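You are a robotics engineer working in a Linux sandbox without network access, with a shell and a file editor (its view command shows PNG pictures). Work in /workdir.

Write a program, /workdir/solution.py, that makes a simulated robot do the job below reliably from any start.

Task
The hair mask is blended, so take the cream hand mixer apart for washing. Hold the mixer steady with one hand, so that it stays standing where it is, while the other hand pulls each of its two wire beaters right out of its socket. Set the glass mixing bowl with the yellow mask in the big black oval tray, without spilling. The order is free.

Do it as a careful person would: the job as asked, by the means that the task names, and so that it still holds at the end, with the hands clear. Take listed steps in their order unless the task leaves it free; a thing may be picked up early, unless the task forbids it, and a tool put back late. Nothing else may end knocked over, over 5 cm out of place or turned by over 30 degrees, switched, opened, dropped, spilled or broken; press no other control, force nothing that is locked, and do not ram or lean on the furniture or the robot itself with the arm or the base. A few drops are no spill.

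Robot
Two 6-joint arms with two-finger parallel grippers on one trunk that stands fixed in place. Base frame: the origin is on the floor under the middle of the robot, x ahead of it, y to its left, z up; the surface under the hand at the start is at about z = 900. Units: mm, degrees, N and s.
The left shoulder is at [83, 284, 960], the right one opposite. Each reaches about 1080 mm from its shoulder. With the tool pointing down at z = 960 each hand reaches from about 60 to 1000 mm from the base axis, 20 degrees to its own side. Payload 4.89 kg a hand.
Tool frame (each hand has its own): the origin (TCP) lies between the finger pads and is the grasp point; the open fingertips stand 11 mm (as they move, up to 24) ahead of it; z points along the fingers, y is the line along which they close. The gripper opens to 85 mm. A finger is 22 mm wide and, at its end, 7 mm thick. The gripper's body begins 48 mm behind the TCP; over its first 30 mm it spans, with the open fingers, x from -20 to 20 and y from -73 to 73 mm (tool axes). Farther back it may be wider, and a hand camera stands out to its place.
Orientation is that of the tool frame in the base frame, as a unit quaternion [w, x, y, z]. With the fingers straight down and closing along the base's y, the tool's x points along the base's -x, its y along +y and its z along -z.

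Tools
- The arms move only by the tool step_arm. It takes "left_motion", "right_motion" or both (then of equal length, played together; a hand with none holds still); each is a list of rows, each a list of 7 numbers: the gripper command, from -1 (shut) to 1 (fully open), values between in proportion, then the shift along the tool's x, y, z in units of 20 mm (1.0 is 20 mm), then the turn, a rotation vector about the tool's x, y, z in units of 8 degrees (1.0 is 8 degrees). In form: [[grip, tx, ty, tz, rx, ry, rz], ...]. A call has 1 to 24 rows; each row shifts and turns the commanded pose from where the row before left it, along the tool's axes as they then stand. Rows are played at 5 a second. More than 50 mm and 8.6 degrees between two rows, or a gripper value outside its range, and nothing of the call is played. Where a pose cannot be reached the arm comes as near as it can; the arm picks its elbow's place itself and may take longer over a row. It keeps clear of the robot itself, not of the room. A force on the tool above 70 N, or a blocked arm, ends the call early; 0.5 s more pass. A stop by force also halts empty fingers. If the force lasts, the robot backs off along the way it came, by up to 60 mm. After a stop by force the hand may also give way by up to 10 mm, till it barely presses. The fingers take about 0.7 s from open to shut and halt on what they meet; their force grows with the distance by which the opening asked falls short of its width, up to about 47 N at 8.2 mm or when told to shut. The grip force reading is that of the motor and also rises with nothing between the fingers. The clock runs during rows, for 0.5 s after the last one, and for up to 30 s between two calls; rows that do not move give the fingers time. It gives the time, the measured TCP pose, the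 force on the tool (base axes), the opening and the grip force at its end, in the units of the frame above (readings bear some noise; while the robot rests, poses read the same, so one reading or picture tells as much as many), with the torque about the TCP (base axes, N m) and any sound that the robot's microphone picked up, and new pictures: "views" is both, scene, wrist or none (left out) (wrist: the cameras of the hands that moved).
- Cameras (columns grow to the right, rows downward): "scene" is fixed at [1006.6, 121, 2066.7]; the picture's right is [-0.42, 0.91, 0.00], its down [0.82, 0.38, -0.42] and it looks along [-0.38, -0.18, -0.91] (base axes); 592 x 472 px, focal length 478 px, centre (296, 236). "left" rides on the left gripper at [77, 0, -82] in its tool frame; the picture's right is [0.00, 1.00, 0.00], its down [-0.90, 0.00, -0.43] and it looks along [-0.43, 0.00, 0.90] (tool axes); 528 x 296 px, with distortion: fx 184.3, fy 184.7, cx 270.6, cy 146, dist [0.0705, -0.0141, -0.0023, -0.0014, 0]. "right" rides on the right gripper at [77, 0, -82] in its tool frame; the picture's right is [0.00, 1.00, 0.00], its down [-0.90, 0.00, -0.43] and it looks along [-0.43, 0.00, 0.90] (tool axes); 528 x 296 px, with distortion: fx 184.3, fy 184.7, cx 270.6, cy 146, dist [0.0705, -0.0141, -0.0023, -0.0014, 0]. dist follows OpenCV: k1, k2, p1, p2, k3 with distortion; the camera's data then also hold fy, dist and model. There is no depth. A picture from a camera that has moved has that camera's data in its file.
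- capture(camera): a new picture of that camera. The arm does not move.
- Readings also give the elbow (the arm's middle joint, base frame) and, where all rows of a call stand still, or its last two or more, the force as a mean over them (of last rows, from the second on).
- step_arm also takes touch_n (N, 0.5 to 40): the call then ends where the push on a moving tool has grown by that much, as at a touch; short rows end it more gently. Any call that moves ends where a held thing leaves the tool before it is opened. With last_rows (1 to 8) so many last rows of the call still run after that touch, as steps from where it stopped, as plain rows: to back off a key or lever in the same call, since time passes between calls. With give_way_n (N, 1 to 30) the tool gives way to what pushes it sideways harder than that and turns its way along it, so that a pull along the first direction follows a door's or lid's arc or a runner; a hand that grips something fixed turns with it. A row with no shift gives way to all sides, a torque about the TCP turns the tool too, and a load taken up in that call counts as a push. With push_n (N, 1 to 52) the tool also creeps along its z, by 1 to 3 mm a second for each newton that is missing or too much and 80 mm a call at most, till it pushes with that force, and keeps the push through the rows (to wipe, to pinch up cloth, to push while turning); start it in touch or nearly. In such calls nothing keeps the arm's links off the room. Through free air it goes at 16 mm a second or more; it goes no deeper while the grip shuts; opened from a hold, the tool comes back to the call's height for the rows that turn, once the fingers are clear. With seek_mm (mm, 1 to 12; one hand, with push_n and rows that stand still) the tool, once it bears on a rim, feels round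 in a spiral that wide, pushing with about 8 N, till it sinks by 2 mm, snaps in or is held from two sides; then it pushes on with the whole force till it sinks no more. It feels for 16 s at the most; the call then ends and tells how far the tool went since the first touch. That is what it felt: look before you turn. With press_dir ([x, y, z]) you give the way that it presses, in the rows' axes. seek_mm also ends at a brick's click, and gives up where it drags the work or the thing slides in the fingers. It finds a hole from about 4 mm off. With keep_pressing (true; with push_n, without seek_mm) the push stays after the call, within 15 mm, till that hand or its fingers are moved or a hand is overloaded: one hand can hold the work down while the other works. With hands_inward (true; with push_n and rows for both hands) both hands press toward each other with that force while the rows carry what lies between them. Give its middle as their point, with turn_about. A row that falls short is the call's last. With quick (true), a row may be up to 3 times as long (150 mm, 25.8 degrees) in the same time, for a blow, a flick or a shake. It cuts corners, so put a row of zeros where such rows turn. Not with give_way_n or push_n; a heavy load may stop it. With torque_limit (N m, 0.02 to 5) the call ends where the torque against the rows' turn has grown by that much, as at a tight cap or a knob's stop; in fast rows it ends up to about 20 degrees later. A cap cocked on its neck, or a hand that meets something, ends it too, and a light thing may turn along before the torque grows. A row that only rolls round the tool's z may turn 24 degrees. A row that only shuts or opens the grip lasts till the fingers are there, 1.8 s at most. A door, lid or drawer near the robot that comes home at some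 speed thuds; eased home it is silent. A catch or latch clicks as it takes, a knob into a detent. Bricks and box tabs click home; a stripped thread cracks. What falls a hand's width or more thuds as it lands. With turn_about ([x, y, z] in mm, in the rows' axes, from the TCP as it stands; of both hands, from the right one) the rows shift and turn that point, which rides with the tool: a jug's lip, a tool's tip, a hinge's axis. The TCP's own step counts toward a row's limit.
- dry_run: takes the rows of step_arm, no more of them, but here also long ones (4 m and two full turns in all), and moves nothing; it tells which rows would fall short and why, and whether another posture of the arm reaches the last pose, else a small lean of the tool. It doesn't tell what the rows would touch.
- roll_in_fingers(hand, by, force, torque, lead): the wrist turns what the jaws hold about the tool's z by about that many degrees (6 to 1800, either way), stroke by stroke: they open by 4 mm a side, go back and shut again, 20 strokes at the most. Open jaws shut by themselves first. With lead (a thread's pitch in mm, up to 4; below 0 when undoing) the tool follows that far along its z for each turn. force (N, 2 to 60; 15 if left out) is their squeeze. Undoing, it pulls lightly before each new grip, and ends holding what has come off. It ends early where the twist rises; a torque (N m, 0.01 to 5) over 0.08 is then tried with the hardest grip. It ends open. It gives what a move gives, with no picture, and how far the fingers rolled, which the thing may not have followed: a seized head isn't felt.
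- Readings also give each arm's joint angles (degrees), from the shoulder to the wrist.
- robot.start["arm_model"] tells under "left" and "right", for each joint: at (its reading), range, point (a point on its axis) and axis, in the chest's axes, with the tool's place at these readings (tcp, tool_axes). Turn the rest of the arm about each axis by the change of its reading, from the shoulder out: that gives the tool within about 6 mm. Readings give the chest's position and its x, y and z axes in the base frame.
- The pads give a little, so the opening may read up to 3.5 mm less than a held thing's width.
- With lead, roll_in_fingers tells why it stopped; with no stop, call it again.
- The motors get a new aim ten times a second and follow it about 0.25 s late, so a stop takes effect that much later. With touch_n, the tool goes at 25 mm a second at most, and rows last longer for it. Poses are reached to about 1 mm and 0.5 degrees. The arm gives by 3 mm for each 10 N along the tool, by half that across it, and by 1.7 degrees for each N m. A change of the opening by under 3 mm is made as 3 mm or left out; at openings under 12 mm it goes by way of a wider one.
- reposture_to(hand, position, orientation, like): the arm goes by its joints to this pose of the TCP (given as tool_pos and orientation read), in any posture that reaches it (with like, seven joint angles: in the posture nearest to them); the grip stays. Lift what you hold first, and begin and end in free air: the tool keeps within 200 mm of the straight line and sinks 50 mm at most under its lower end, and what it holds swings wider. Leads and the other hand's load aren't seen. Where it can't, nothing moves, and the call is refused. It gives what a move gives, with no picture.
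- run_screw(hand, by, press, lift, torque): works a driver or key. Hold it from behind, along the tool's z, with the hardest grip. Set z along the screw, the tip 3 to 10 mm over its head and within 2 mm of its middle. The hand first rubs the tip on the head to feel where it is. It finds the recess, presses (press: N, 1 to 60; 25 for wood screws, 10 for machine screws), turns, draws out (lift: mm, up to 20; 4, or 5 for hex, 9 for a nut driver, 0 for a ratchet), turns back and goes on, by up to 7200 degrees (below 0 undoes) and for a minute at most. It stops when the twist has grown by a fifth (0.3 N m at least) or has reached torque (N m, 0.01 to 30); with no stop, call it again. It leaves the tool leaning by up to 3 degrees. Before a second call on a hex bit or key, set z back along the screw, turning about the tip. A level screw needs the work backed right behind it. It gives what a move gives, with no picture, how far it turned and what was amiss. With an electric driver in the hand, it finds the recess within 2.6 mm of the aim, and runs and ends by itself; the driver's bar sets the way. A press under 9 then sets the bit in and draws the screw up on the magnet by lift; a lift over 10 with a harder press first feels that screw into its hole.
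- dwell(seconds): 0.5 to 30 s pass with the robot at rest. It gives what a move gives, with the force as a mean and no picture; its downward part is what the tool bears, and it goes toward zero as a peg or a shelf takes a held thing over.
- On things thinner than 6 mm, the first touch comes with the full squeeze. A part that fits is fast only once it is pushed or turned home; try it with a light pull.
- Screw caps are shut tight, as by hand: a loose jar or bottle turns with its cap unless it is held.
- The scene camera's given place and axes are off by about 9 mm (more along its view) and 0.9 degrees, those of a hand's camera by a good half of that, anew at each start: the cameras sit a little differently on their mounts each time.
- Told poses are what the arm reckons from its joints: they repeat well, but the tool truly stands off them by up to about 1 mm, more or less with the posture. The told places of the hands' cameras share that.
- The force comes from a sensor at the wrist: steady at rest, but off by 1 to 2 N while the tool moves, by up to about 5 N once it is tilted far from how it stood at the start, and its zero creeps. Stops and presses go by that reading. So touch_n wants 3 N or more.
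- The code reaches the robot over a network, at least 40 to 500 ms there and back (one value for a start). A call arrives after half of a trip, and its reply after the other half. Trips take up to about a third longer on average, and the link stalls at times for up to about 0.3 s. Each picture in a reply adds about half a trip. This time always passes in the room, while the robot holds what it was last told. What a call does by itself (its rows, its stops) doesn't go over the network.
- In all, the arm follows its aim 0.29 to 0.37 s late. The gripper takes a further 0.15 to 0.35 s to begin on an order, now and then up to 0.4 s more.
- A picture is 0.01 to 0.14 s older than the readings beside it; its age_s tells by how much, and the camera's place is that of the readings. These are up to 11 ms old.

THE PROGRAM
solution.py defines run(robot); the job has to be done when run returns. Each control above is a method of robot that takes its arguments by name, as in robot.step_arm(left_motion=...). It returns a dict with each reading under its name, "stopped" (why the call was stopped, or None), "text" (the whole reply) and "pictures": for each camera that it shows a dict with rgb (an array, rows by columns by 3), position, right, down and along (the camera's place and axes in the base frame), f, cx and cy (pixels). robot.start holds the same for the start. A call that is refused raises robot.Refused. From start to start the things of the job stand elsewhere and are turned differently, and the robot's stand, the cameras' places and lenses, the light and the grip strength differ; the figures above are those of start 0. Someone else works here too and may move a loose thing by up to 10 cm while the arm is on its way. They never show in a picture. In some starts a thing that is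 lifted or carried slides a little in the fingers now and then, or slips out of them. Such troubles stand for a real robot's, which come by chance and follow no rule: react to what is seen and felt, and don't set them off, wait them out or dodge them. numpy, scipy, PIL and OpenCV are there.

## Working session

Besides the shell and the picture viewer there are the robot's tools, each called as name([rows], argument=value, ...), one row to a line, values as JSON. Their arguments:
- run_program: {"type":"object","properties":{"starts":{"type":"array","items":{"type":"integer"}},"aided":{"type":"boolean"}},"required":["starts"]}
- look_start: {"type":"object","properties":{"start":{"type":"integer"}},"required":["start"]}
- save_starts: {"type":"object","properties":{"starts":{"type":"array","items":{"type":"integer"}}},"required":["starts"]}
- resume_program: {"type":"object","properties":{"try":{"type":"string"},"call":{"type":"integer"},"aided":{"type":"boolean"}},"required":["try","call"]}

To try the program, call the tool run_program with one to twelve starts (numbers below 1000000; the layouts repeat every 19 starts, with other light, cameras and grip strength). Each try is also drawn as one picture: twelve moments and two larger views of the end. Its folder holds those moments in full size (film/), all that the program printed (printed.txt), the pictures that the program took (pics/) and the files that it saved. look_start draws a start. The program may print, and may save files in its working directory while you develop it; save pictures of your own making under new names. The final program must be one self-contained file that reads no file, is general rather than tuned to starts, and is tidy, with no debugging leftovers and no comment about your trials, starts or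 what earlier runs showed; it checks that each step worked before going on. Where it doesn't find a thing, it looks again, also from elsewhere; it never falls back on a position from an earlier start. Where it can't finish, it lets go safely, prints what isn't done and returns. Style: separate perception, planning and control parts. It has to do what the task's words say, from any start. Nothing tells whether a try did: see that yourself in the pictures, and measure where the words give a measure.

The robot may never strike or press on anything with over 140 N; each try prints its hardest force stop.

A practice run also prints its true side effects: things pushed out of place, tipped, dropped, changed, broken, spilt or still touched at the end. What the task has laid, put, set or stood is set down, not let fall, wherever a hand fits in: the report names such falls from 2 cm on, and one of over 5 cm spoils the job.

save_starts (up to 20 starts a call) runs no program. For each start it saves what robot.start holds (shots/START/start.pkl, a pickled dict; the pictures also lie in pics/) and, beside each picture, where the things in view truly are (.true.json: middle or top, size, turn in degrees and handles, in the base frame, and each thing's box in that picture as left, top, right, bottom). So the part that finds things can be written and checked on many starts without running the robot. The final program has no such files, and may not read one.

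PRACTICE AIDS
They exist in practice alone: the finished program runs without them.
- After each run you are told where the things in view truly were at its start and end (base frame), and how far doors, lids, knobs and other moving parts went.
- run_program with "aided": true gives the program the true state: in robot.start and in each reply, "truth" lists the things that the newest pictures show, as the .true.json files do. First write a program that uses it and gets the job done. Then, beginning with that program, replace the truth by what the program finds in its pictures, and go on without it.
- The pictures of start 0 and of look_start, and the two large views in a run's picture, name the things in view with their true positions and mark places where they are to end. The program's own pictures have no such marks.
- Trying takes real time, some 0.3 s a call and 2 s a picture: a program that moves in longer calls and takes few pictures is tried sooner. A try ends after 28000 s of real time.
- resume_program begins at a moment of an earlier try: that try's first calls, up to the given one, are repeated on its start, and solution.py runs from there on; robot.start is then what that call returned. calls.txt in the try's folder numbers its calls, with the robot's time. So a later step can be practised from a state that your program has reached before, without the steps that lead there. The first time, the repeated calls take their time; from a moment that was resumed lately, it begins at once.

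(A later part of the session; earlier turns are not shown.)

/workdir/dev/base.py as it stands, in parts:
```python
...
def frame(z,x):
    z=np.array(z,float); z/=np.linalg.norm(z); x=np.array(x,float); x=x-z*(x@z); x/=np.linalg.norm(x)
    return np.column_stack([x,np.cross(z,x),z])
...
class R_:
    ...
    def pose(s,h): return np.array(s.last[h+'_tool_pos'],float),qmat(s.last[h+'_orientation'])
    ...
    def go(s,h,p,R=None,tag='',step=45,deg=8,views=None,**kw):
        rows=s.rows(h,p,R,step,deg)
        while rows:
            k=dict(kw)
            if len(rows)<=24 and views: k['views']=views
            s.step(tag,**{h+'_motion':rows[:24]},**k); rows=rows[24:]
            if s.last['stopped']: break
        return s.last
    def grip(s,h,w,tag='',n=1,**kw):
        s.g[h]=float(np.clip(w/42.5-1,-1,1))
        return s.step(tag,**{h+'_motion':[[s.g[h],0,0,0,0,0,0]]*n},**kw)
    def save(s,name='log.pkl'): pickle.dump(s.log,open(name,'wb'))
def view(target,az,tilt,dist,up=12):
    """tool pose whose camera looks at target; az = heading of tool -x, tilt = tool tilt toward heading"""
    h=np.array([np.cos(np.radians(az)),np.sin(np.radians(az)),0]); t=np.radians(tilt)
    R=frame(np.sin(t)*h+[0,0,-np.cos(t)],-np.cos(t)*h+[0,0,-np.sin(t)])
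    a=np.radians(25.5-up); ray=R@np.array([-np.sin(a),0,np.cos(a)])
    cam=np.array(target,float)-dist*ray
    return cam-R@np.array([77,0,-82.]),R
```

```bash
cd /workdir; head -95 runs/003_start0/printed.txt | grep -v "spindle\|eject\|slider\|cord" | cut -c1-200
```

```text
over handle right t 3.2 p [595.4, 88.1, 1144.3] F [-0.3, 0.1, -0.2] M [0.0, -0.05, 0.01] w 85.1 gf 0.1 stop None
 right t 4.8 p [595.0, 88.2, 1144.2] F [-0.2, 0.3, -0.4] M [-0.05, -0.01, 0.0] w 50.4 gf 0.1 stop None
at handle right t 6.5 p [595.9, 87.6, 1055.8] F [-0.5, -0.1, -0.4] M [0.0, -0.07, 0.0] w 50.4 gf 0.0 stop None
hold right t 8.1 p [595.7, 87.5, 1055.8] F [-1.5, 0.2, -0.1] M [0.05, -0.06, 0.09] w 21.6 gf 46.7 stop None
      hand mixer [605.0, 117.0, 988.0] 63.0 90 [898.0, 1078.0]
over shaft left t 11.5 p [573.8, 238.1, 1134.1] F [0.3, 0.2, -0.7] M [-0.02, 0.05, 0.01] w 85.1 gf 0.1 stop None
 left t 13.6 p [573.8, 238.1, 1134.3] F [0.5, 0.3, -0.8] M [-0.04, 0.08, 0.01] w 27.5 gf 0.1 stop None
at shaft left t 15.2 p [573.9, 238.1, 1064.0] F [0.5, -0.1, -0.4] M [0.02, 0.08, 0.0] w 27.5 gf 0.1 stop None
grip left t 16.7 p [573.7, 238.1, 1064.1] F [-0.3, 0.3, -0.4] M [0.09, 0.08, 0.05] w 5.2 gf 43.2 stop None
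pull left t 17.8 p [574.1, 239.4, 1063.7] F [-0.5, -7.9, -0.6] M [0.02, 0.04, -0.03] w 5.2 gf 43.5 stop None
    right F [-1.0, 4.9, 0.6] [-0.13, -0.12, -0.19] [595.5, 88.9, 1055.9]
pull left t 18.8 p [574.4, 242.2, 1063.3] F [0.5, -13.9, -1.0] M [-0.14, 0.01, 0.0] w 5.2 gf 43.7 stop None
    right F [-0.8, 11.2, 0.3] [-0.06, -0.15, -0.27] [595.4, 91.2, 1055.9]
pull left t 19.8 p [574.0, 245.2, 1063.2] F [0.4, -15.5, -0.8] M [-0.19, 0.04, -0.02] w 5.2 gf 43.5 stop None
    right F [0.1, 12.8, 0.7] [0.04, 0.35, -0.25] [595.0, 91.8, 1056.1]
pull left t 20.8 p [574.5, 252.4, 1063.6] F [-0.7, -5.4, -0.1] M [-0.08, -0.03, -0.06] w 5.2 gf 43.6 stop None
    right F [-0.4, 7.0, -0.1] [0.27, -0.01, -0.02] [595.5, 90.2, 1055.7]
pull left t 21.8 p [574.2, 258.3, 1063.9] F [1.0, -0.7, -0.6] M [0.1, 0.13, 0.0] w 5.2 gf 43.4 stop None
    right F [-1.4, 2.6, -0.3] [0.1, -0.02, 0.06] [595.7, 88.4, 1055.8]
pull left t 22.8 p [574.2, 261.9, 1063.4] F [0.2, -0.7, -1.1] M [0.1, 0.02, 0.0] w 5.2 gf 44.1 stop None
    right F [-2.1, 1.6, -0.2] [0.11, -0.13, 0.08] [595.7, 88.0, 1055.8]
pull left t 23.9 p [574.2, 266.0, 1063.4] F [-0.1, -0.3, -0.5] M [0.04, -0.03, 0.0] w 5.2 gf 43.3 stop None
    right F [-0.1, 0.4, -0.3] [0.09, -0.01, -0.01] [595.7, 87.9, 1055.8]
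pull left t 24.9 p [573.9, 270.4, 1064.1] F [0.5, -0.6, -1.1] M [0.09, 0.07, -0.01] w 5.2 gf 43.5 stop None
    right F [-1.1, 1.2, -0.2] [0.03, -0.14, 0.09] [595.9, 87.9, 1055.7]
out left t 26.3 p [574.2, 292.5, 1063.4] F [0.7, -0.1, -0.7] M [0.01, 0.1, 0.01] w 5.2 gf 44.4 stop None
      hand mixer [605.0, 117.0, 988.0] -24.0 90 [898.0, 1078.0]
      left beater [574.0, 296.0, 1051.0] -146.0 90 [1030.0, 1071.0]
      right beater [617.0, 242.0, 1051.0] 23.0 90 [1032.0, 1071.0]
carry left t 28.8 p [374.8, 479.5, 1062.4] F [0.3, -0.7, -0.5] M [0.09, 0.07, 0.01] w 5.2 gf 43.8 stop None
lower left t 30.3 p [376.2, 480.2, 945.4] F [0.4, -0.7, -0.7] M [0.11, 0.07, 0.04] w 5.2 gf 43.6 stop None
touch left t 32.4 p [376.3, 480.4, 927.0] F [0.5, -0.1, -0.8] M [0.03, 0.08, 0.03] w 5.2 gf 44.0 stop stopped in row 7 (left hand): the force on the tool changed by as much as was asked; the commanded
      left beater [376.0, 485.0, 916.0] -77.0 84 [888.0, 945.0]
      right beater [617.0, 242.0, 1051.0] 44.0 90 [1032.0, 1071.0]
open left t 33.9 p [375.5, 479.9, 927.2] F [0.1, -0.3, -0.7] M [0.05, 0.03, 0.02] w 30.1 gf 0.1 stop None
      left beater [378.0, 484.0, 912.0] -17.0 84 [876.0, 947.0]
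      right beater [617.0, 242.0, 1051.0] 42.0 90 [1032.0, 1071.0]
up left t 35.5 p [376.0, 480.1, 1099.8] F [-0.1, -0.7, -0.6] M [0.11, 0.0, 0.02] w 30.1 gf 0.1 stop None
      right beater [617.0, 242.0, 1051.0] 24.0 90 [1032.0, 1071.0]
      left beater [378.0, 484.0, 912.0] -17.0 84 [876.0, 947.0]
over shaft left t 38.2 p [616.2, 235.8, 1132.5] F [0.0, -0.5, -0.8] M [0.08, 0.0, 0.0] w 30.1 gf 0.0 stop None
 left t 40.0 p [616.1, 236.0, 1132.6] F [-0.1, -0.4, -0.5] M [0.06, -0.01, 0.0] w 26.8 gf 0.1 stop None
at shaft left t 41.6 p [616.7, 238.1, 1064.1] F [0.2, -0.7, -1.0] M [0.1, 0.03, 0.01] w 26.8 gf 0.1 stop None
grip left t 43.3 p [616.4, 238.7, 1063.8] F [1.0, -1.1, -1.1] M [0.16, 0.0, 0.15] w 5.2 gf 43.4 stop None
pull left t 44.4 p [616.6, 240.0, 1063.5] F [1.2, -7.1, -0.9] M [0.03, 0.11, 0.16] w 5.2 gf 43.9 stop None
    right F [0.8, 4.3, -0.3] [0.0, 0.01, -0.01] [595.6, 88.9, 1056.0]
pull left t 45.4 p [616.5, 242.2, 1063.3] F [1.1, -12.2, -0.6] M [-0.13, 0.07, 0.06] w 5.2 gf 43.6 stop None
    right F [-1.0, 9.1, 1.9] [-0.01, -0.11, 0.26] [595.6, 90.6, 1055.8]
pull left t 46.4 p [616.2, 245.7, 1063.4] F [0.2, -15.4, -0.8] M [-0.02, 0.06, 0.01] w 5.2 gf 43.6 stop None
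    right F [0.1, 12.8, 0.3] [0.05, 0.27, 0.31] [595.5, 91.8, 1055.8]
pull left t 47.5 p [616.1, 253.0, 1064.1] F [0.7, -4.7, -0.6] M [-0.13, 0.06, 0.01] w 5.2 gf 43.5 stop None
    right F [-0.9, 6.9, -0.1] [0.23, 0.0, 0.19] [595.3, 90.2, 1055.3]
pull left t 48.5 p [616.4, 258.6, 1063.8] F [0.7, -0.5, -0.3] M [0.01, 0.08, 0.01] w 5.2 gf 44.1 stop None
    right F [-1.2, 2.3, -0.2] [0.14, -0.03, 0.11] [595.8, 88.4, 1055.3]
pull left t 49.5 p [617.0, 262.1, 1063.7] F [0.8, -0.8, -0.7] M [0.11, 0.12, -0.02] w 5.2 gf 43.2 stop None
    right F [-0.8, 1.9, -0.2] [0.13, 0.05, 0.1] [595.8, 88.0, 1055.4]
pull left t 50.5 p [616.4, 266.5, 1063.7] F [0.8, -0.4, -1.1] M [0.06, 0.12, 0.0] w 5.2 gf 43.9 stop None
    right F [-0.9, 2.0, -0.3] [0.09, 0.01, 0.1] [595.9, 88.0, 1055.4]
pull left t 51.5 p [617.2, 270.2, 1063.6] F [0.6, -0.1, -0.8] M [0.01, 0.07, -0.01] w 5.2 gf 43.6 stop None
    right F [-1.2, 1.9, 0.1] [0.11, -0.01, 0.09] [595.8, 88.0, 1055.4]
out left t 52.9 p [616.3, 292.9, 1064.3] F [0.6, -0.3, -0.7] M [0.05, 0.08, 0.0] w 5.2 gf 43.8 stop None
      hand mixer [605.0, 118.0, 988.0] -89.0 90 [898.0, 1078.0]
      right beater [616.0, 296.0, 1053.0] 83.0 92 [1031.0, 1075.0]
      left beater [378.0, 484.0, 912.0] -17.0 84 [876.0, 947.0]
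carry left t 55.1 p [445.2, 480.0, 1063.2] F [0.3, -0.9, -0.8] M [0.14, 0.04, 0.02] w 5.2 gf 43.6 stop None
lower left t 56.6 p [446.1, 480.8, 945.0] F [0.9, -0.2, -0.5] M [0.03, 0.14, 0.04] w 5.2 gf 43.6 stop None
touch left t 58.8 p [446.2, 480.0, 925.7] F [1.0, -0.2, -0.7] M [0.04, 0.16, 0.03] w 5.2 gf 43.7 stop stopped in row 7 (left hand): the force on the tool changed by as much as was asked; the commanded
      right beater [446.0, 484.0, 915.0] -122.0 84 [886.0, 945.0]
      left beater [378.0, 484.0, 912.0] -17.0 84 [876.0, 947.0]
open left t 60.2 p [446.2, 480.1, 926.6] F [0.7, -0.3, -0.9] M [0.05, 0.11, 0.03] w 30.1 gf 0.0 stop None
      right beater [446.0, 484.0, 912.0] -161.0 84 [878.0, 945.0]
      left beater [378.0, 484.0, 912.0] -17.0 84 [876.0, 947.0]
up left t 61.9 p [445.5, 478.6, 1099.7] F [0.2, -0.8, -0.7] M [0.12, 0.03, 0.01] w 30.1 gf 0.0 stop None
      right beater [446.0, 484.0, 912.0] -161.0 84 [878.0, 945.0]
      left beater [378.0, 484.0, 912.0] -17.0 84 [876.0, 947.0]
park left t 65.3 p [399.7, 600.9, 1249.1] F [0.7, -0.1, -1.2] M [0.02, 0.09, -0.01] w 30.1 gf 0.1 stop None
 right t 66.9 p [595.8, 87.9, 1055.5] F [0.2, 0.2, -0.2] M [-0.02, 0.04, 0.0] w 50.4 gf 0.0 stop None
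off handle right t 68.6 p [594.9, 87.7, 1154.7] F [0.0, 0.5, -0.4] M [-0.07, 0.0, -0.01] w 50.4 gf 0.0 stop None
      hand mixer [605.0, 118.0, 988.0] -89.0 90 [898.0, 1078.0]
      glass mixing bowl [625.0, 292.0, 937.0] 98.0 0 [900.0, 975.0]
over bowl right t 73.9 p [488.5, 242.3, 1129.0] F [-1.4, -0.2, -0.4] M [0.06, -0.15, -0.02] w 50.4 gf 0.1 stop None
```

View /workdir/runs/003_start0/film.png

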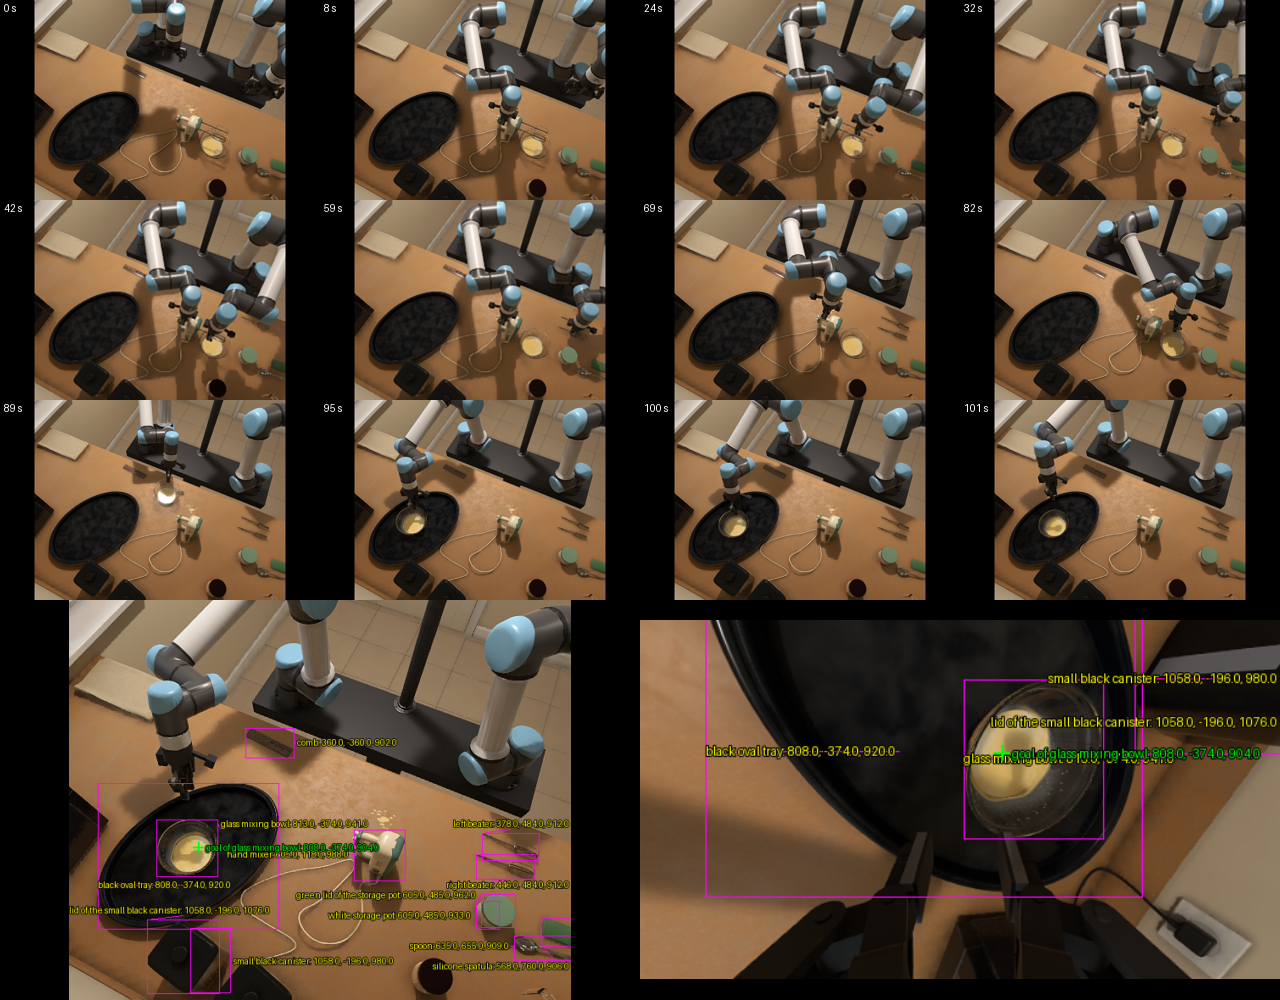

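```bash
cd /workdir; cat dev/base.py > solution.py; cat >> solution.py <<'EOF'
import builtins
def run(robot):
    r=R_(robot); T={}
    def upd(L,tag):
        for t in L.get('truth',[]):
            n=t['name']; c=t.get('centre',t.get('top'))
            if n in T and 'spindle' not in n and 'eject' not in n and 'slider' not in n and 'cord' not in n:
                o=T[n].get('centre',T[n].get('top'))
                if np.linalg.norm(np.subtract(c,o))>4: print('      MOVED',tag,n,o,'->',c,t.get('tilt'))
            T[n]=t
    upd(robot.start,'start'); st=r.step
    def step(tag='',**kw):
        L=st(tag,**kw); upd(L,tag); return L
    r.step=step
    S=lambda:np.array(T['hand mixer']['centre'])+[-8.5,63,63]
    B=lambda:np.array(T['glass mixing bowl']['centre'])
    r.log.append(('start',robot.start))
    RR=frame([0,0,-1],[0,-1,0]); RL=frame([0,0,-1],[0,1,0])
    r.go('right',[450,-200,1250],RR,tag='right aside',views='wrist')
    r.go('left',*view(S()+[0,20,0],0,0,230),tag='survey',views='both')
    r.go('left',S()+[0,190,150],RL,tag='survey2',views='wrist')
    r.go('right',S()+[0,-92,94],RR,tag='over handle',views='wrist'); r.grip('right',50)
    h=S()+[0,-92,4]
    r.go('right',h,RR,tag='at handle',step=25)
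    r.grip('right',0,tag='hold'); s=S()
    for k,dx in enumerate((-21.5,21.5)):
        g=s+[dx,58,13]
        r.go('left',g+[0,0,70],RL,tag='over shaft',views='wrist'); r.grip('left',28)
        r.go('left',g,RL,tag='at shaft',step=20)
        r.grip('left',0,tag='grip',views='wrist')
        r.go('left',g+[0,14,0],RL,tag='pull',step=4)
        r.go('left',g+[0,55,0],RL,tag='out',step=6,views='wrist')
        q=np.array([s[0]-220+70*k,s[1]+330,1064])
        t=np.radians(6); RT=frame([0,np.sin(t),-np.cos(t)],[0,1,0])
        r.go('left',q,RT,tag='carry')
        r.go('left',[*q[:2],940],RT,tag='lower',views='wrist')
        r.go('left',[*q[:2],915],RT,tag='touch',step=4,touch_n=3)
        r.grip('left',30,tag='open')
        r.go('left',[*q[:2],1130],RT,tag='up',views='wrist')
    r.go('left',[400,600,1250],RL,tag='park')
    r.grip('right',50); r.go('right',h+[0,0,100],RR,tag='off handle',views='both')
    a=np.radians(200); u=np.array([np.cos(a),np.sin(a),0]); t=np.radians(22)
    RB=frame(-np.sin(t)*u+[0,0,-np.cos(t)],np.cross(u,[0,0,1]))
    G=lambda:np.array([*B()[:2],971])+81*u
    r.go('right',G()-170*RB[:,2],RB,tag='over bowl',views='wrist'); r.grip('right',36)
    r.go('right',G()-60*RB[:,2],RB,tag='near bowl',views='wrist')
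    g=G(); b=B()
    r.go('right',g,RB,tag='at bowl',step=15,views='wrist')
    r.grip('right',0,tag='grip')
    r.go('right',g+[0,0,20],RB,tag='lift',step=6,views='wrist')
    off=g-[b[0],b[1],900]; tray=np.array(T['black tray']['top'])
    for p in [(s[0]-155,b[1],920),(s[0]-155,s[1]-260,920),(s[0]-155,s[1]-260,957),(tray[0],tray[1],957),(tray[0],tray[1],917)]:
        r.go('right',off+p,RB,tag='carry',step=25,views='wrist')
    r.go('right',off+[tray[0],tray[1],895],RB,tag='touch',step=3,touch_n=4)
    r.grip('right',36,tag='open')
    r.go('right',r.pose('right')[0]-120*RB[:,2],RB,tag='away',views='both')
    r.save()
EOF
```

```text
(no output)
```

run_program(starts=[1,2,3,4,5,6,7,8], aided=true)

```text
start 1: the program ran to its end; ended at 94 s after 46 calls; force stops 0; side effects: none; picture: runs/004_start1/film.png
truly, at the start (base frame, mm): hand mixer middle [604.0, 167.0, 988.0], turned -88.0 degrees; glass mixing bowl middle [577.0, 377.0, 937.0], turned -89.0 degrees; black tray top [808.0, -324.0, 904.0], turned -28.0 degrees; left beater middle [574.0, 292.0, 1051.0], turned 90.0 degrees; mixer eject button middle [595.0, 103.0, 1044.0], slid to -0.0 (shut 0.0, open 7.0); right beater middle [617.0, 292.0, 1051.0], turned 90.0 degrees; comb middle [360.0, -310.0, 902.0], turned -95.0 degrees
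truly, at the end (base frame, mm): hand mixer middle [603.0, 168.0, 988.0], turned -89.0 degrees; glass mixing bowl middle [811.0, -324.0, 941.0], turned -90.0 degrees; black tray top [808.0, -324.0, 904.0], turned -28.0 degrees; black oval tray middle [808.0, -324.0, 920.0], turned -28.0 degrees; left beater middle [380.0, 565.0, 912.0], turned -17.0 degrees; right beater middle [443.0, 564.0, 912.0], turned -161.0 degrees; green lid of the storage pot middle [605.0, 535.0, 962.0], turned -84.0 degrees; comb middle [360.0, -310.0, 902.0], turned -95.0 degrees; white storage pot middle [605.0, 535.0, 933.0], turned -84.0 degrees; silicone spatula middle [568.0, 810.0, 906.0], turned -87.0 degrees; spoon middle [635.0, 705.0, 909.0], turned -82.0 degrees; lid of the small black canister middle [1058.0, -146.0, 1076.0], turned -98.0 degrees; small black canister middle [1058.0, -146.0, 980.0], turned -98.0 degrees
truly, parts that move: mixer eject button slides from 0 (shut) to 7 (open) mm: -0 at the start, -0 to -0 on the way, -0 at the end; mixer speed slider slides from 0 (shut) to 24 (open) mm: -0 at the start, -0 to -0 on the way, -0 at the end; left mixer spindle turns from 0 (shut) to 360 (open) degrees: -0 at the start, -0 to -0 on the way, 0 at the end; right mixer spindle turns from 0 (shut) to 360 (open) degrees: 0 at the start, 0 to 0 on the way, -0 at the end
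e
 right t 61.5 p [594.5, 138.5, 1054.9] F [0.2, 0.2, 0.2] M [-0.04, 0.04, 0.0] w 50.4 gf 0.0 stop None
off handle right t 62.9 p [595.3, 137.7, 1154.8] F [0.6, 0.0, -0.1] M [0.0, 0.09, 0.0] w 50.4 gf 0.1 stop None
over bowl right t 68.0 p [440.7, 327.4, 1129.6] F [1.1, 1.0, -0.4] M [-0.16, 0.15, 0.03] w 50.4 gf 0.0 stop None
 right t 69.6 p [440.4, 327.6, 1129.3] F [1.3, 0.9, -0.3] M [-0.13, 0.19, 0.04] w 36.4 gf 0.1 stop None
near bowl right t 71.0 p [479.9, 341.5, 1026.8] F [0.5, 1.4, -0.2] M [-0.21, 0.09, 0.0] w 36.4 gf 0.0 stop None
at bowl right t 72.8 p [501.7, 349.4, 971.4] F [-0.4, 1.3, -0.5] M [-0.18, -0.04, -0.01] w 36.4 gf 0.1 stop None
grip right t 74.4 p [501.6, 349.5, 970.8] F [0.0, 1.2, -0.6] M [-0.18, 0.3, 0.03] w 3.1 gf 35.6 stop None
lift right t 76.0 p [500.4, 348.5, 991.8] F [0.1, 1.3, -5.0] M [-0.28, 0.35, -0.02] w 3.1 gf 35.7 stop None
      MOVED lift glass mixing bowl [578.0, 376.0, 938.0] -> [577.0, 375.0, 961.0] 2
carry right t 78.1 p [364.3, 350.0, 990.8] F [0.4, 1.2, -4.8] M [-0.29, 0.42, -0.01] w 3.1 gf 36.0 stop None
      MOVED carry glass mixing bowl [577.0, 375.0, 961.0] -> [441.0, 376.0, 959.0] 2
carry right t 82.3 p [365.8, -57.8, 990.6] F [0.8, 1.7, -4.7] M [-0.36, 0.48, -0.02] w 3.1 gf 35.6 stop None
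      MOVED carry glass mixing bowl [441.0, 376.0, 959.0] -> [442.0, -32.0, 959.0] 2
carry right t 83.5 p [363.9, -57.5, 1028.3] F [0.5, 1.2, -5.5] M [-0.27, 0.38, 0.0] w 3.1 gf 35.7 stop None
      MOVED carry glass mixing bowl [442.0, -32.0, 959.0] -> [440.0, -31.0, 996.0] 2
carry right t 88.2 p [732.3, -351.8, 1029.0] F [0.4, 1.0, -4.7] M [-0.26, 0.4, 0.01] w 3.1 gf 35.8 stop None
      MOVED carry glass mixing bowl [440.0, -31.0, 996.0] -> [810.0, -324.0, 994.0] 2
carry right t 89.4 p [731.8, -351.8, 987.7] F [0.4, 0.8, -4.7] M [-0.24, 0.4, 0.01] w 3.1 gf 36.0 stop None
      MOVED carry glass mixing bowl [810.0, -324.0, 994.0] -> [810.0, -324.0, 953.0] 2
touch right t 91.5 p [732.1, -351.8, 977.3] F [0.3, 1.3, -2.6] M [-0.31, 0.37, -0.02] w 3.1 gf 35.7 stop stopped in row 7 (right hand): the force on the tool changed by as much as was asked; the commanded pose now lies on the row's line, as far along as the tool got
      MOVED touch glass mixing bowl [810.0, -324.0, 953.0] -> [810.0, -324.0, 943.0] 2
open right t 92.8 p [732.2, -351.6, 977.7] F [0.4, 1.2, -0.8] M [-0.16, 0.04, -0.01] w 36.0 gf 0.0 stop None
away right t 94.2 p [689.9, -366.6, 1088.5] F [0.0, 1.0, -1.1] M [-0.12, -0.03, -0.02] w 36.0 gf 0.1 stop None

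start 2: the program ran to its end; ended at 94 s after 46 calls; force stops 0; side effects: none; picture: runs/004_start2/film.png
truly, at the start (base frame, mm): hand mixer middle [554.0, 167.0, 988.0], turned -88.0 degrees; left mixer spindle middle [524.0, 217.0, 1051.0], turned to -0.0 degrees (shut 0.0, open 360.0); right mixer spindle middle [567.0, 217.0, 1051.0], turned to 0.0 degrees (shut 0.0, open 360.0); glass mixing bowl middle [572.0, 334.0, 937.0], turned -95.0 degrees; black tray top [758.0, -324.0, 904.0], turned -28.0 degrees; right beater middle [567.0, 292.0, 1051.0], turned 90.0 degrees; left beater middle [524.0, 292.0, 1051.0], turned 90.0 degrees; green lid of the storage pot middle [555.0, 535.0, 962.0], turned -84.0 degrees; white storage pot middle [555.0, 535.0, 933.0], turned -84.0 degrees; mixer eject button middle [545.0, 103.0, 1044.0], slid to -0.0 (shut 0.0, open 7.0); brown lid of the conditioner jar middle [790.0, 423.0, 987.0], turned 120.0 degrees; mixer speed slider middle [542.0, 101.0, 1001.0], slid to -0.0 (shut 0.0, open 24.0); jar of deep conditioner middle [790.0, 423.0, 945.0], turned 120.0 degrees; spoon middle [585.0, 705.0, 909.0], turned -82.0 degrees; measuring jug middle [765.0, 725.0, 972.0], turned -125.0 degrees; lid middle [905.0, 565.0, 974.0], turned -80.0 degrees
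truly, at the end (base frame, mm): hand mixer middle [555.0, 167.0, 988.0], turned -89.0 degrees; glass mixing bowl middle [759.0, -322.0, 941.0], turned -93.0 degrees; black tray top [758.0, -324.0, 904.0], turned -28.0 degrees; black oval tray middle [758.0, -324.0, 920.0], turned -28.0 degrees; green lid of the storage pot middle [555.0, 535.0, 962.0], turned -84.0 degrees; right beater middle [395.0, 558.0, 912.0], turned -162.0 degrees; left beater middle [330.0, 565.0, 912.0], turned -17.0 degrees; white storage pot middle [555.0, 535.0, 933.0], turned -84.0 degrees; comb middle [310.0, -310.0, 902.0], turned -95.0 degrees; spoon middle [585.0, 705.0, 909.0], turned -82.0 degrees; silicone spatula middle [518.0, 810.0, 906.0], turned -87.0 degrees; lid of the small black canister middle [1008.0, -146.0, 1076.0], turned -98.0 degrees; small black canister middle [1008.0, -146.0, 980.0], turned -98.0 degrees
truly, parts that move: left mixer spindle turns from 0 (shut) to 360 (open) degrees: -0 at the start, -0 to -0 on the way, -0 at the end; right mixer spindle turns from 0 (shut) to 360 (open) degrees: 0 at the start, 0 to 0 on the way, 0 at the end; mixer eject button slides from 0 (shut) to 7 (open) mm: -0 at the start, -0 to -0 on the way, -0 at the end; mixer speed slider slides from 0 (shut) to 24 (open) mm: -0 at the start, -0 to -0 on the way, -0 at the end
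, 1055.0] F [-1.0, -0.2, -1.0] M [0.05, -0.13, -0.03] w 50.4 gf 0.0 stop None
off handle right t 62.1 p [544.7, 138.1, 1154.8] F [-0.2, 0.1, -0.8] M [0.0, -0.01, -0.04] w 50.4 gf 0.0 stop None
over bowl right t 67.3 p [436.8, 284.3, 1128.7] F [-0.9, 0.2, 0.5] M [-0.04, -0.13, -0.03] w 50.4 gf 0.1 stop None
 right t 68.7 p [436.7, 284.2, 1128.8] F [-1.1, 0.3, 0.5] M [-0.04, -0.15, -0.03] w 36.3 gf 0.1 stop None
near bowl right t 70.1 p [474.3, 299.5, 1026.6] F [-0.9, 0.0, -0.2] M [0.03, -0.13, -0.01] w 36.3 gf 0.0 stop None
at bowl right t 72.0 p [495.6, 306.5, 971.1] F [-1.5, 0.7, -0.4] M [-0.08, -0.25, -0.06] w 36.3 gf 0.0 stop None
grip right t 73.6 p [495.5, 306.1, 970.6] F [-1.4, 0.2, -0.5] M [-0.12, 0.09, -0.03] w 4.0 gf 35.0 stop None
lift right t 75.2 p [496.2, 306.7, 990.8] F [-1.4, 0.3, -4.8] M [-0.15, 0.12, -0.06] w 4.0 gf 35.5 stop None
      MOVED lift glass mixing bowl [572.0, 336.0, 938.0] -> [573.0, 336.0, 960.0] 2
carry right t 77.7 p [314.9, 306.4, 991.3] F [-1.0, 0.9, -4.4] M [-0.2, 0.21, -0.06] w 4.0 gf 35.3 stop None
      MOVED carry glass mixing bowl [573.0, 336.0, 960.0] -> [392.0, 335.0, 959.0] 1
carry right t 81.5 p [316.5, -57.4, 988.3] F [-0.7, 0.8, -4.8] M [-0.21, 0.23, -0.06] w 4.0 gf 34.9 stop None
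      MOVED carry glass mixing bowl [392.0, 335.0, 959.0] -> [393.0, -28.0, 956.0] 1
carry right t 82.9 p [315.4, -58.0, 1028.5] F [-1.6, 0.4, -4.8] M [-0.15, 0.1, -0.05] w 4.0 gf 35.0 stop None
      MOVED carry glass mixing bowl [393.0, -28.0, 956.0] -> [392.0, -28.0, 996.0] 1
carry right t 87.6 p [682.1, -350.9, 1027.8] F [-1.2, 0.9, -4.7] M [-0.25, 0.14, -0.09] w 4.0 gf 34.8 stop None
      MOVED carry glass mixing bowl [392.0, -28.0, 996.0] -> [758.0, -321.0, 996.0] 1
carry right t 88.8 p [681.6, -351.1, 987.7] F [-0.6, 0.1, -5.3] M [-0.1, 0.19, -0.02] w 4.0 gf 35.2 stop None
      MOVED carry glass mixing bowl [758.0, -321.0, 996.0] -> [758.0, -322.0, 956.0] 1
touch right t 91.1 p [682.0, -351.7, 974.0] F [-1.0, 0.4, -2.3] M [-0.16, 0.09, -0.05] w 4.0 gf 34.9 stop stopped in row 8 (right hand): the force on the tool changed by as much as was asked; the commanded pose now lies on the row's line, as far along as the tool got
      MOVED touch glass mixing bowl [758.0, -322.0, 956.0] -> [758.0, -322.0, 942.0] 2
open right t 92.5 p [682.0, -351.6, 974.1] F [-0.9, 1.1, 0.4] M [-0.14, -0.09, -0.07] w 35.9 gf 0.0 stop None
away right t 93.8 p [639.7, -367.9, 1085.2] F [-0.7, 0.6, -0.2] M [-0.04, -0.09, -0.05] w 35.9 gf 0.0 stop None

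start 3: the program ran to its end; ended at 111 s after 46 calls; force stops 0; side effects: none; picture: runs/004_start3/film.png
truly, at the start (base frame, mm): hand mixer middle [604.0, 167.0, 988.0], turned -88.0 degrees; glass mixing bowl middle [662.0, 339.0, 937.0], turned -172.0 degrees; black tray top [808.0, -324.0, 904.0], turned -28.0 degrees; left beater middle [574.0, 292.0, 1051.0], turned 90.0 degrees; right beater middle [617.0, 292.0, 1051.0], turned 90.0 degrees; mixer eject button middle [595.0, 103.0, 1044.0], slid to -0.0 (shut 0.0, open 7.0); mixer speed slider middle [592.0, 101.0, 1001.0], slid to -0.0 (shut 0.0, open 24.0); green lid of the storage pot middle [605.0, 535.0, 962.0], turned -84.0 degrees; white storage pot middle [605.0, 535.0, 933.0], turned -84.0 degrees; comb middle [360.0, -310.0, 902.0], turned -95.0 degrees
truly, at the end (base frame, mm): hand mixer middle [605.0, 168.0, 988.0], turned -90.0 degrees; glass mixing bowl middle [814.0, -321.0, 941.0], turned -171.0 degrees; black tray top [808.0, -324.0, 904.0], turned -28.0 degrees; black oval tray middle [808.0, -324.0, 920.0], turned -28.0 degrees; left beater middle [377.0, 565.0, 912.0], turned -16.0 degrees; right beater middle [445.0, 565.0, 912.0], turned -161.0 degrees; green lid of the storage pot middle [605.0, 535.0, 962.0], turned -84.0 degrees; comb middle [360.0, -310.0, 902.0], turned -95.0 degrees; white storage pot middle [605.0, 535.0, 933.0], turned -84.0 degrees; silicone spatula middle [568.0, 810.0, 906.0], turned -87.0 degrees; spoon middle [635.0, 705.0, 909.0], turned -82.0 degrees; lid of the small black canister middle [1058.0, -146.0, 1076.0], turned -98.0 degrees; small black canister middle [1058.0, -146.0, 980.0], turned -98.0 degrees
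truly, parts that move: mixer eject button slides from 0 (shut) to 7 (open) mm: -0 at the start, -0 to -0 on the way, -0 at the end; mixer speed slider slides from 0 (shut) to 24 (open) mm: -0 at the start, -0 to -0 on the way, -0 at the end; left mixer spindle turns from 0 (shut) to 360 (open) degrees: -0 at the start, -0.1 to -0 on the way, -0.1 at the end; right mixer spindle turns from 0 (shut) to 360 (open) degrees: 0 at the start, 0 to 0.1 on the way, 0.1 at the end
t t 71.2 p [595.6, 138.7, 1055.9] F [0.1, -0.4, -0.1] M [0.05, 0.03, 0.01] w 50.4 gf 0.0 stop None
off handle right t 72.8 p [594.8, 137.9, 1154.7] F [0.0, 0.3, 0.3] M [-0.05, 0.0, -0.01] w 50.4 gf 0.0 stop None
over bowl right t 78.4 p [526.6, 289.4, 1129.4] F [-0.7, -0.3, 0.1] M [0.03, -0.09, 0.02] w 50.4 gf 0.0 stop None
 right t 80.2 p [526.7, 289.6, 1129.0] F [-0.3, 0.0, 0.3] M [0.01, -0.03, 0.01] w 36.4 gf 0.1 stop None
near bowl right t 81.8 p [564.9, 303.9, 1026.9] F [-0.8, 0.2, 0.1] M [-0.03, -0.11, 0.0] w 36.4 gf 0.0 stop None
at bowl right t 84.1 p [586.3, 311.3, 970.4] F [-0.5, -0.1, 0.6] M [0.0, -0.04, 0.02] w 36.4 gf 0.1 stop None
      MOVED at bowl lid [995.0, 520.0, 974.0] -> [955.0, 565.0, 974.0] 0
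grip right t 87.1 p [586.0, 310.6, 970.2] F [-0.9, 0.2, 0.6] M [-0.16, 0.24, 0.0] w 3.2 gf 46.3 stop None
lift right t 89.8 p [585.3, 311.5, 992.2] F [-0.4, 0.8, -3.8] M [-0.25, 0.31, -0.05] w 3.2 gf 46.1 stop None
      MOVED lift glass mixing bowl [662.0, 340.0, 938.0] -> [662.0, 341.0, 962.0] 2
carry right t 92.8 p [366.2, 312.0, 989.6] F [-1.1, 0.3, -4.1] M [-0.17, 0.23, -0.02] w 3.2 gf 45.4 stop None
      MOVED carry glass mixing bowl [662.0, 341.0, 962.0] -> [446.0, 342.0, 951.0] 2
carry right t 97.0 p [365.3, -57.8, 991.6] F [-0.1, 0.8, -4.5] M [-0.24, 0.33, -0.03] w 3.2 gf 45.0 stop None
      MOVED carry glass mixing bowl [446.0, 342.0, 951.0] -> [445.0, -28.0, 952.0] 2
carry right t 98.6 p [365.5, -57.7, 1028.1] F [-0.7, 0.6, -4.3] M [-0.21, 0.25, -0.05] w 3.2 gf 45.7 stop None
      MOVED carry glass mixing bowl [445.0, -28.0, 952.0] -> [445.0, -28.0, 989.0] 2
carry right t 103.6 p [732.2, -350.7, 1026.2] F [-1.4, 0.1, -3.8] M [-0.16, 0.23, -0.01] w 3.2 gf 45.8 stop None
      MOVED carry glass mixing bowl [445.0, -28.0, 989.0] -> [812.0, -321.0, 984.0] 2
carry right t 105.2 p [731.8, -351.0, 988.2] F [-0.8, 0.1, -3.7] M [-0.17, 0.27, 0.01] w 3.2 gf 45.7 stop None
      MOVED carry glass mixing bowl [812.0, -321.0, 984.0] -> [812.0, -321.0, 946.0] 2
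touch right t 107.1 p [731.9, -351.3, 983.4] F [-0.9, -0.3, -1.8] M [-0.04, 0.12, 0.01] w 3.2 gf 45.9 stop stopped in row 5 (right hand): the force on the tool changed by as much as was asked; the commanded pose now lies on the row's line, as far along as the tool got
open right t 108.9 p [732.2, -351.3, 983.6] F [-0.4, -0.1, -0.2] M [0.01, -0.06, 0.02] w 36.0 gf 0.2 stop None
away right t 110.5 p [689.6, -366.7, 1094.5] F [-0.8, 0.5, 0.5] M [-0.07, -0.09, -0.03] w 36.0 gf 0.0 stop None

start 4: the program ran to its end; ended at 109 s after 46 calls; force stops 0; side effects: none; picture: runs/004_start4/film.png
truly, at the start (base frame, mm): hand mixer middle [554.0, 167.0, 988.0], turned -88.0 degrees; left mixer spindle middle [524.0, 217.0, 1051.0], turned to -0.0 degrees (shut 0.0, open 360.0); right mixer spindle middle [567.0, 217.0, 1051.0], turned to 0.0 degrees (shut 0.0, open 360.0); glass mixing bowl middle [546.0, 357.0, 937.0], turned 8.0 degrees; black tray top [758.0, -324.0, 904.0], turned -28.0 degrees; left beater middle [524.0, 292.0, 1051.0], turned 90.0 degrees; right beater middle [567.0, 292.0, 1051.0], turned 90.0 degrees; mixer eject button middle [545.0, 103.0, 1044.0], slid to -0.0 (shut 0.0, open 7.0); mixer speed slider middle [542.0, 101.0, 1001.0], slid to -0.0 (shut 0.0, open 24.0); green lid of the storage pot middle [555.0, 535.0, 962.0], turned -84.0 degrees; white storage pot middle [555.0, 535.0, 933.0], turned -84.0 degrees; brown lid of the conditioner jar middle [790.0, 423.0, 987.0], turned 120.0 degrees; jar of deep conditioner middle [790.0, 423.0, 945.0], turned 120.0 degrees; comb middle [310.0, -310.0, 902.0], turned -95.0 degrees; spoon middle [585.0, 705.0, 909.0], turned -82.0 degrees
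truly, at the end (base frame, mm): hand mixer middle [554.0, 168.0, 988.0], turned -89.0 degrees; glass mixing bowl middle [760.0, -322.0, 941.0], turned 9.0 degrees; black tray top [758.0, -324.0, 904.0], turned -28.0 degrees; black oval tray middle [758.0, -324.0, 920.0], turned -28.0 degrees; green lid of the storage pot middle [555.0, 535.0, 962.0], turned -84.0 degrees; right beater middle [396.0, 567.0, 912.0], turned -162.0 degrees; left beater middle [328.0, 566.0, 912.0], turned -16.0 degrees; white storage pot middle [555.0, 535.0, 933.0], turned -84.0 degrees; comb middle [310.0, -310.0, 902.0], turned -95.0 degrees; spoon middle [585.0, 705.0, 909.0], turned -82.0 degrees; silicone spatula middle [518.0, 810.0, 906.0], turned -87.0 degrees; lid of the small black canister middle [1008.0, -146.0, 1076.0], turned -98.0 degrees; small black canister middle [1008.0, -146.0, 980.0], turned -98.0 degrees
truly, parts that move: left mixer spindle turns from 0 (shut) to 360 (open) degrees: -0 at the start, -0.1 to -0 on the way, -0.1 at the end; right mixer spindle turns from 0 (shut) to 360 (open) degrees: 0 at the start, 0 to 0.1 on the way, 0.1 at the end; mixer eject button slides from 0 (shut) to 7 (open) mm: -0 at the start, -0 to -0 on the way, -0 at the end; mixer speed slider slides from 0 (shut) to 24 (open) mm: -0 at the start, -0 to -0 on the way, -0 at the end
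544.8, 138.0, 1054.9] F [0.3, 0.0, -0.4] M [0.0, 0.06, -0.01] w 50.4 gf 0.1 stop None
off handle right t 71.2 p [545.6, 138.6, 1155.0] F [0.4, -0.3, -1.0] M [0.05, 0.07, -0.01] w 50.4 gf 0.1 stop None
over bowl right t 76.9 p [410.0, 307.0, 1129.8] F [0.1, -0.6, -1.0] M [0.08, -0.08, 0.05] w 50.4 gf 0.1 stop None
 right t 78.8 p [409.9, 306.9, 1129.6] F [0.0, -0.7, -0.9] M [0.09, -0.09, 0.05] w 36.3 gf 0.1 stop None
near bowl right t 80.4 p [449.3, 321.5, 1025.7] F [-0.3, -1.2, -1.2] M [0.18, -0.12, 0.07] w 36.3 gf 0.0 stop None
at bowl right t 82.5 p [469.1, 329.3, 972.1] F [-0.3, -1.2, -1.0] M [0.18, -0.11, 0.08] w 36.3 gf 0.0 stop None
grip right t 84.8 p [469.1, 329.5, 970.7] F [-0.6, -0.9, -0.5] M [0.02, 0.25, 0.06] w 3.3 gf 36.8 stop None
lift right t 86.9 p [470.0, 328.4, 991.6] F [-0.2, -0.2, -5.1] M [-0.09, 0.25, 0.01] w 3.3 gf 37.1 stop None
      MOVED lift glass mixing bowl [545.0, 359.0, 938.0] -> [547.0, 358.0, 960.0] 2
carry right t 89.8 p [316.3, 329.0, 991.7] F [1.0, -1.0, -5.1] M [0.03, 0.4, 0.11] w 3.3 gf 36.8 stop None
      MOVED carry glass mixing bowl [547.0, 358.0, 960.0] -> [393.0, 359.0, 960.0] 2
carry right t 94.3 p [313.7, -58.0, 991.8] F [-0.3, -0.2, -6.1] M [-0.07, 0.2, 0.04] w 3.3 gf 37.0 stop None
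      MOVED carry glass mixing bowl [393.0, 359.0, 960.0] -> [390.0, -29.0, 959.0] 2
carry right t 95.9 p [313.8, -57.7, 1028.5] F [1.3, -1.0, -5.7] M [0.03, 0.42, 0.08] w 3.3 gf 36.8 stop None
      MOVED carry glass mixing bowl [390.0, -29.0, 959.0] -> [390.0, -28.0, 996.0] 2
carry right t 101.0 p [683.9, -350.8, 1026.6] F [-0.8, -1.1, -4.4] M [0.02, 0.18, 0.03] w 3.3 gf 36.7 stop None
      MOVED carry glass mixing bowl [390.0, -28.0, 996.0] -> [760.0, -321.0, 994.0] 1
carry right t 102.7 p [681.6, -352.4, 988.2] F [-0.2, -0.4, -4.1] M [-0.05, 0.32, 0.05] w 3.3 gf 37.4 stop None
      MOVED carry glass mixing bowl [760.0, -321.0, 994.0] -> [758.0, -323.0, 956.0] 1
touch right t 105.3 p [681.9, -351.8, 974.3] F [0.3, -1.4, -2.5] M [0.09, 0.13, 0.03] w 3.3 gf 36.5 stop stopped in row 8 (right hand): the force on the tool changed by as much as was asked; the commanded pose now lies on the row's line, as far along as the tool got
      MOVED touch glass mixing bowl [758.0, -323.0, 956.0] -> [758.0, -322.0, 943.0] 2
open right t 107.1 p [682.3, -351.9, 974.5] F [-0.3, -0.9, -0.5] M [0.12, -0.1, 0.04] w 36.0 gf 0.0 stop None
away right t 108.8 p [640.5, -367.2, 1085.2] F [0.0, -1.4, -2.2] M [0.21, -0.14, 0.07] w 36.0 gf 0.2 stop None

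start 5: the program ran to its end; ended at 99 s after 46 calls; force stops 0; side effects: none; picture: runs/004_start5/film.png
truly, at the start (base frame, mm): hand mixer middle [604.0, 117.0, 988.0], turned -88.0 degrees; glass mixing bowl middle [654.0, 310.0, 937.0], turned 172.0 degrees; black tray top [808.0, -374.0, 904.0], turned -28.0 degrees; left beater middle [574.0, 242.0, 1051.0], turned 90.0 degrees; right beater middle [617.0, 242.0, 1051.0], turned 90.0 degrees; mixer eject button middle [595.0, 53.0, 1044.0], slid to -0.0 (shut 0.0, open 7.0); green lid of the storage pot middle [605.0, 485.0, 962.0], turned -84.0 degrees; mixer speed slider middle [592.0, 51.0, 1001.0], slid to -0.0 (shut 0.0, open 24.0); white storage pot middle [605.0, 485.0, 933.0], turned -84.0 degrees
truly, at the end (base frame, mm): hand mixer middle [605.0, 117.0, 988.0], turned -90.0 degrees; glass mixing bowl middle [811.0, -377.0, 941.0], turned 170.0 degrees; black tray top [808.0, -374.0, 904.0], turned -28.0 degrees; black oval tray middle [808.0, -374.0, 920.0], turned -28.0 degrees; left beater middle [378.0, 515.0, 912.0], turned -16.0 degrees; right beater middle [443.0, 515.0, 912.0], turned -161.0 degrees; green lid of the storage pot middle [605.0, 485.0, 962.0], turned -84.0 degrees; comb middle [360.0, -360.0, 902.0], turned -95.0 degrees; white storage pot middle [605.0, 485.0, 933.0], turned -84.0 degrees; silicone spatula middle [568.0, 760.0, 906.0], turned -87.0 degrees; spoon middle [635.0, 655.0, 909.0], turned -82.0 degrees; lid of the small black canister middle [1058.0, -196.0, 1076.0], turned -98.0 degrees; small black canister middle [1058.0, -196.0, 980.0], turned -98.0 degrees
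truly, parts that move: mixer eject button slides from 0 (shut) to 7 (open) mm: -0 at the start, -0 to -0 on the way, -0 at the end; mixer speed slider slides from 0 (shut) to 24 (open) mm: -0 at the start, -0 to -0 on the way, -0 at the end; left mixer spindle turns from 0 (shut) to 360 (open) degrees: -0 at the start, -0.1 to -0 on the way, -0.1 at the end; right mixer spindle turns from 0 (shut) to 360 (open) degrees: 0 at the start, 0 to 0.1 on the way, 0.1 at the end
stop None
off handle right t 64.9 p [595.7, 87.7, 1155.1] F [-0.6, 0.0, -0.4] M [0.0, -0.12, 0.01] w 50.3 gf 0.0 stop None
over bowl right t 70.2 p [518.2, 260.7, 1129.0] F [-1.0, 1.2, 1.2] M [-0.18, -0.1, -0.08] w 50.3 gf 0.0 stop None
 right t 71.8 p [518.4, 260.8, 1128.6] F [-1.2, 1.0, 1.3] M [-0.15, -0.12, -0.07] w 36.3 gf 0.0 stop None
near bowl right t 73.3 p [556.5, 274.7, 1027.8] F [-1.5, 1.1, 1.1] M [-0.17, -0.18, -0.1] w 36.3 gf 0.1 stop None
at bowl right t 75.4 p [577.9, 282.5, 970.5] F [-1.6, 1.7, 1.0] M [-0.24, -0.19, -0.12] w 36.3 gf 0.0 stop None
      MOVED at bowl lid [995.0, 470.0, 974.0] -> [955.0, 515.0, 974.0] 0
grip right t 77.2 p [577.5, 282.5, 969.8] F [-1.8, 1.3, 1.2] M [-0.27, 0.17, -0.06] w 3.7 gf 44.1 stop None
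lift right t 78.9 p [578.6, 281.5, 991.5] F [-1.4, 1.0, -3.9] M [-0.24, 0.17, -0.09] w 3.7 gf 44.4 stop None
      MOVED lift glass mixing bowl [654.0, 308.0, 938.0] -> [656.0, 307.0, 960.0] 1
carry right t 81.7 p [364.0, 281.9, 989.5] F [-1.0, 1.8, -3.2] M [-0.37, 0.25, -0.09] w 3.7 gf 44.3 stop None
      MOVED carry glass mixing bowl [656.0, 307.0, 960.0] -> [441.0, 308.0, 959.0] 1
carry right t 85.9 p [365.1, -108.0, 990.8] F [-1.0, 1.5, -3.1] M [-0.33, 0.24, -0.1] w 3.7 gf 43.8 stop None
      MOVED carry glass mixing bowl [441.0, 308.0, 959.0] -> [443.0, -82.0, 960.0] 1
carry right t 87.3 p [364.4, -108.1, 1028.8] F [-1.3, 0.1, -3.8] M [-0.14, 0.17, -0.05] w 3.7 gf 43.9 stop None
      MOVED carry glass mixing bowl [443.0, -82.0, 960.0] -> [442.0, -82.0, 997.0] 1
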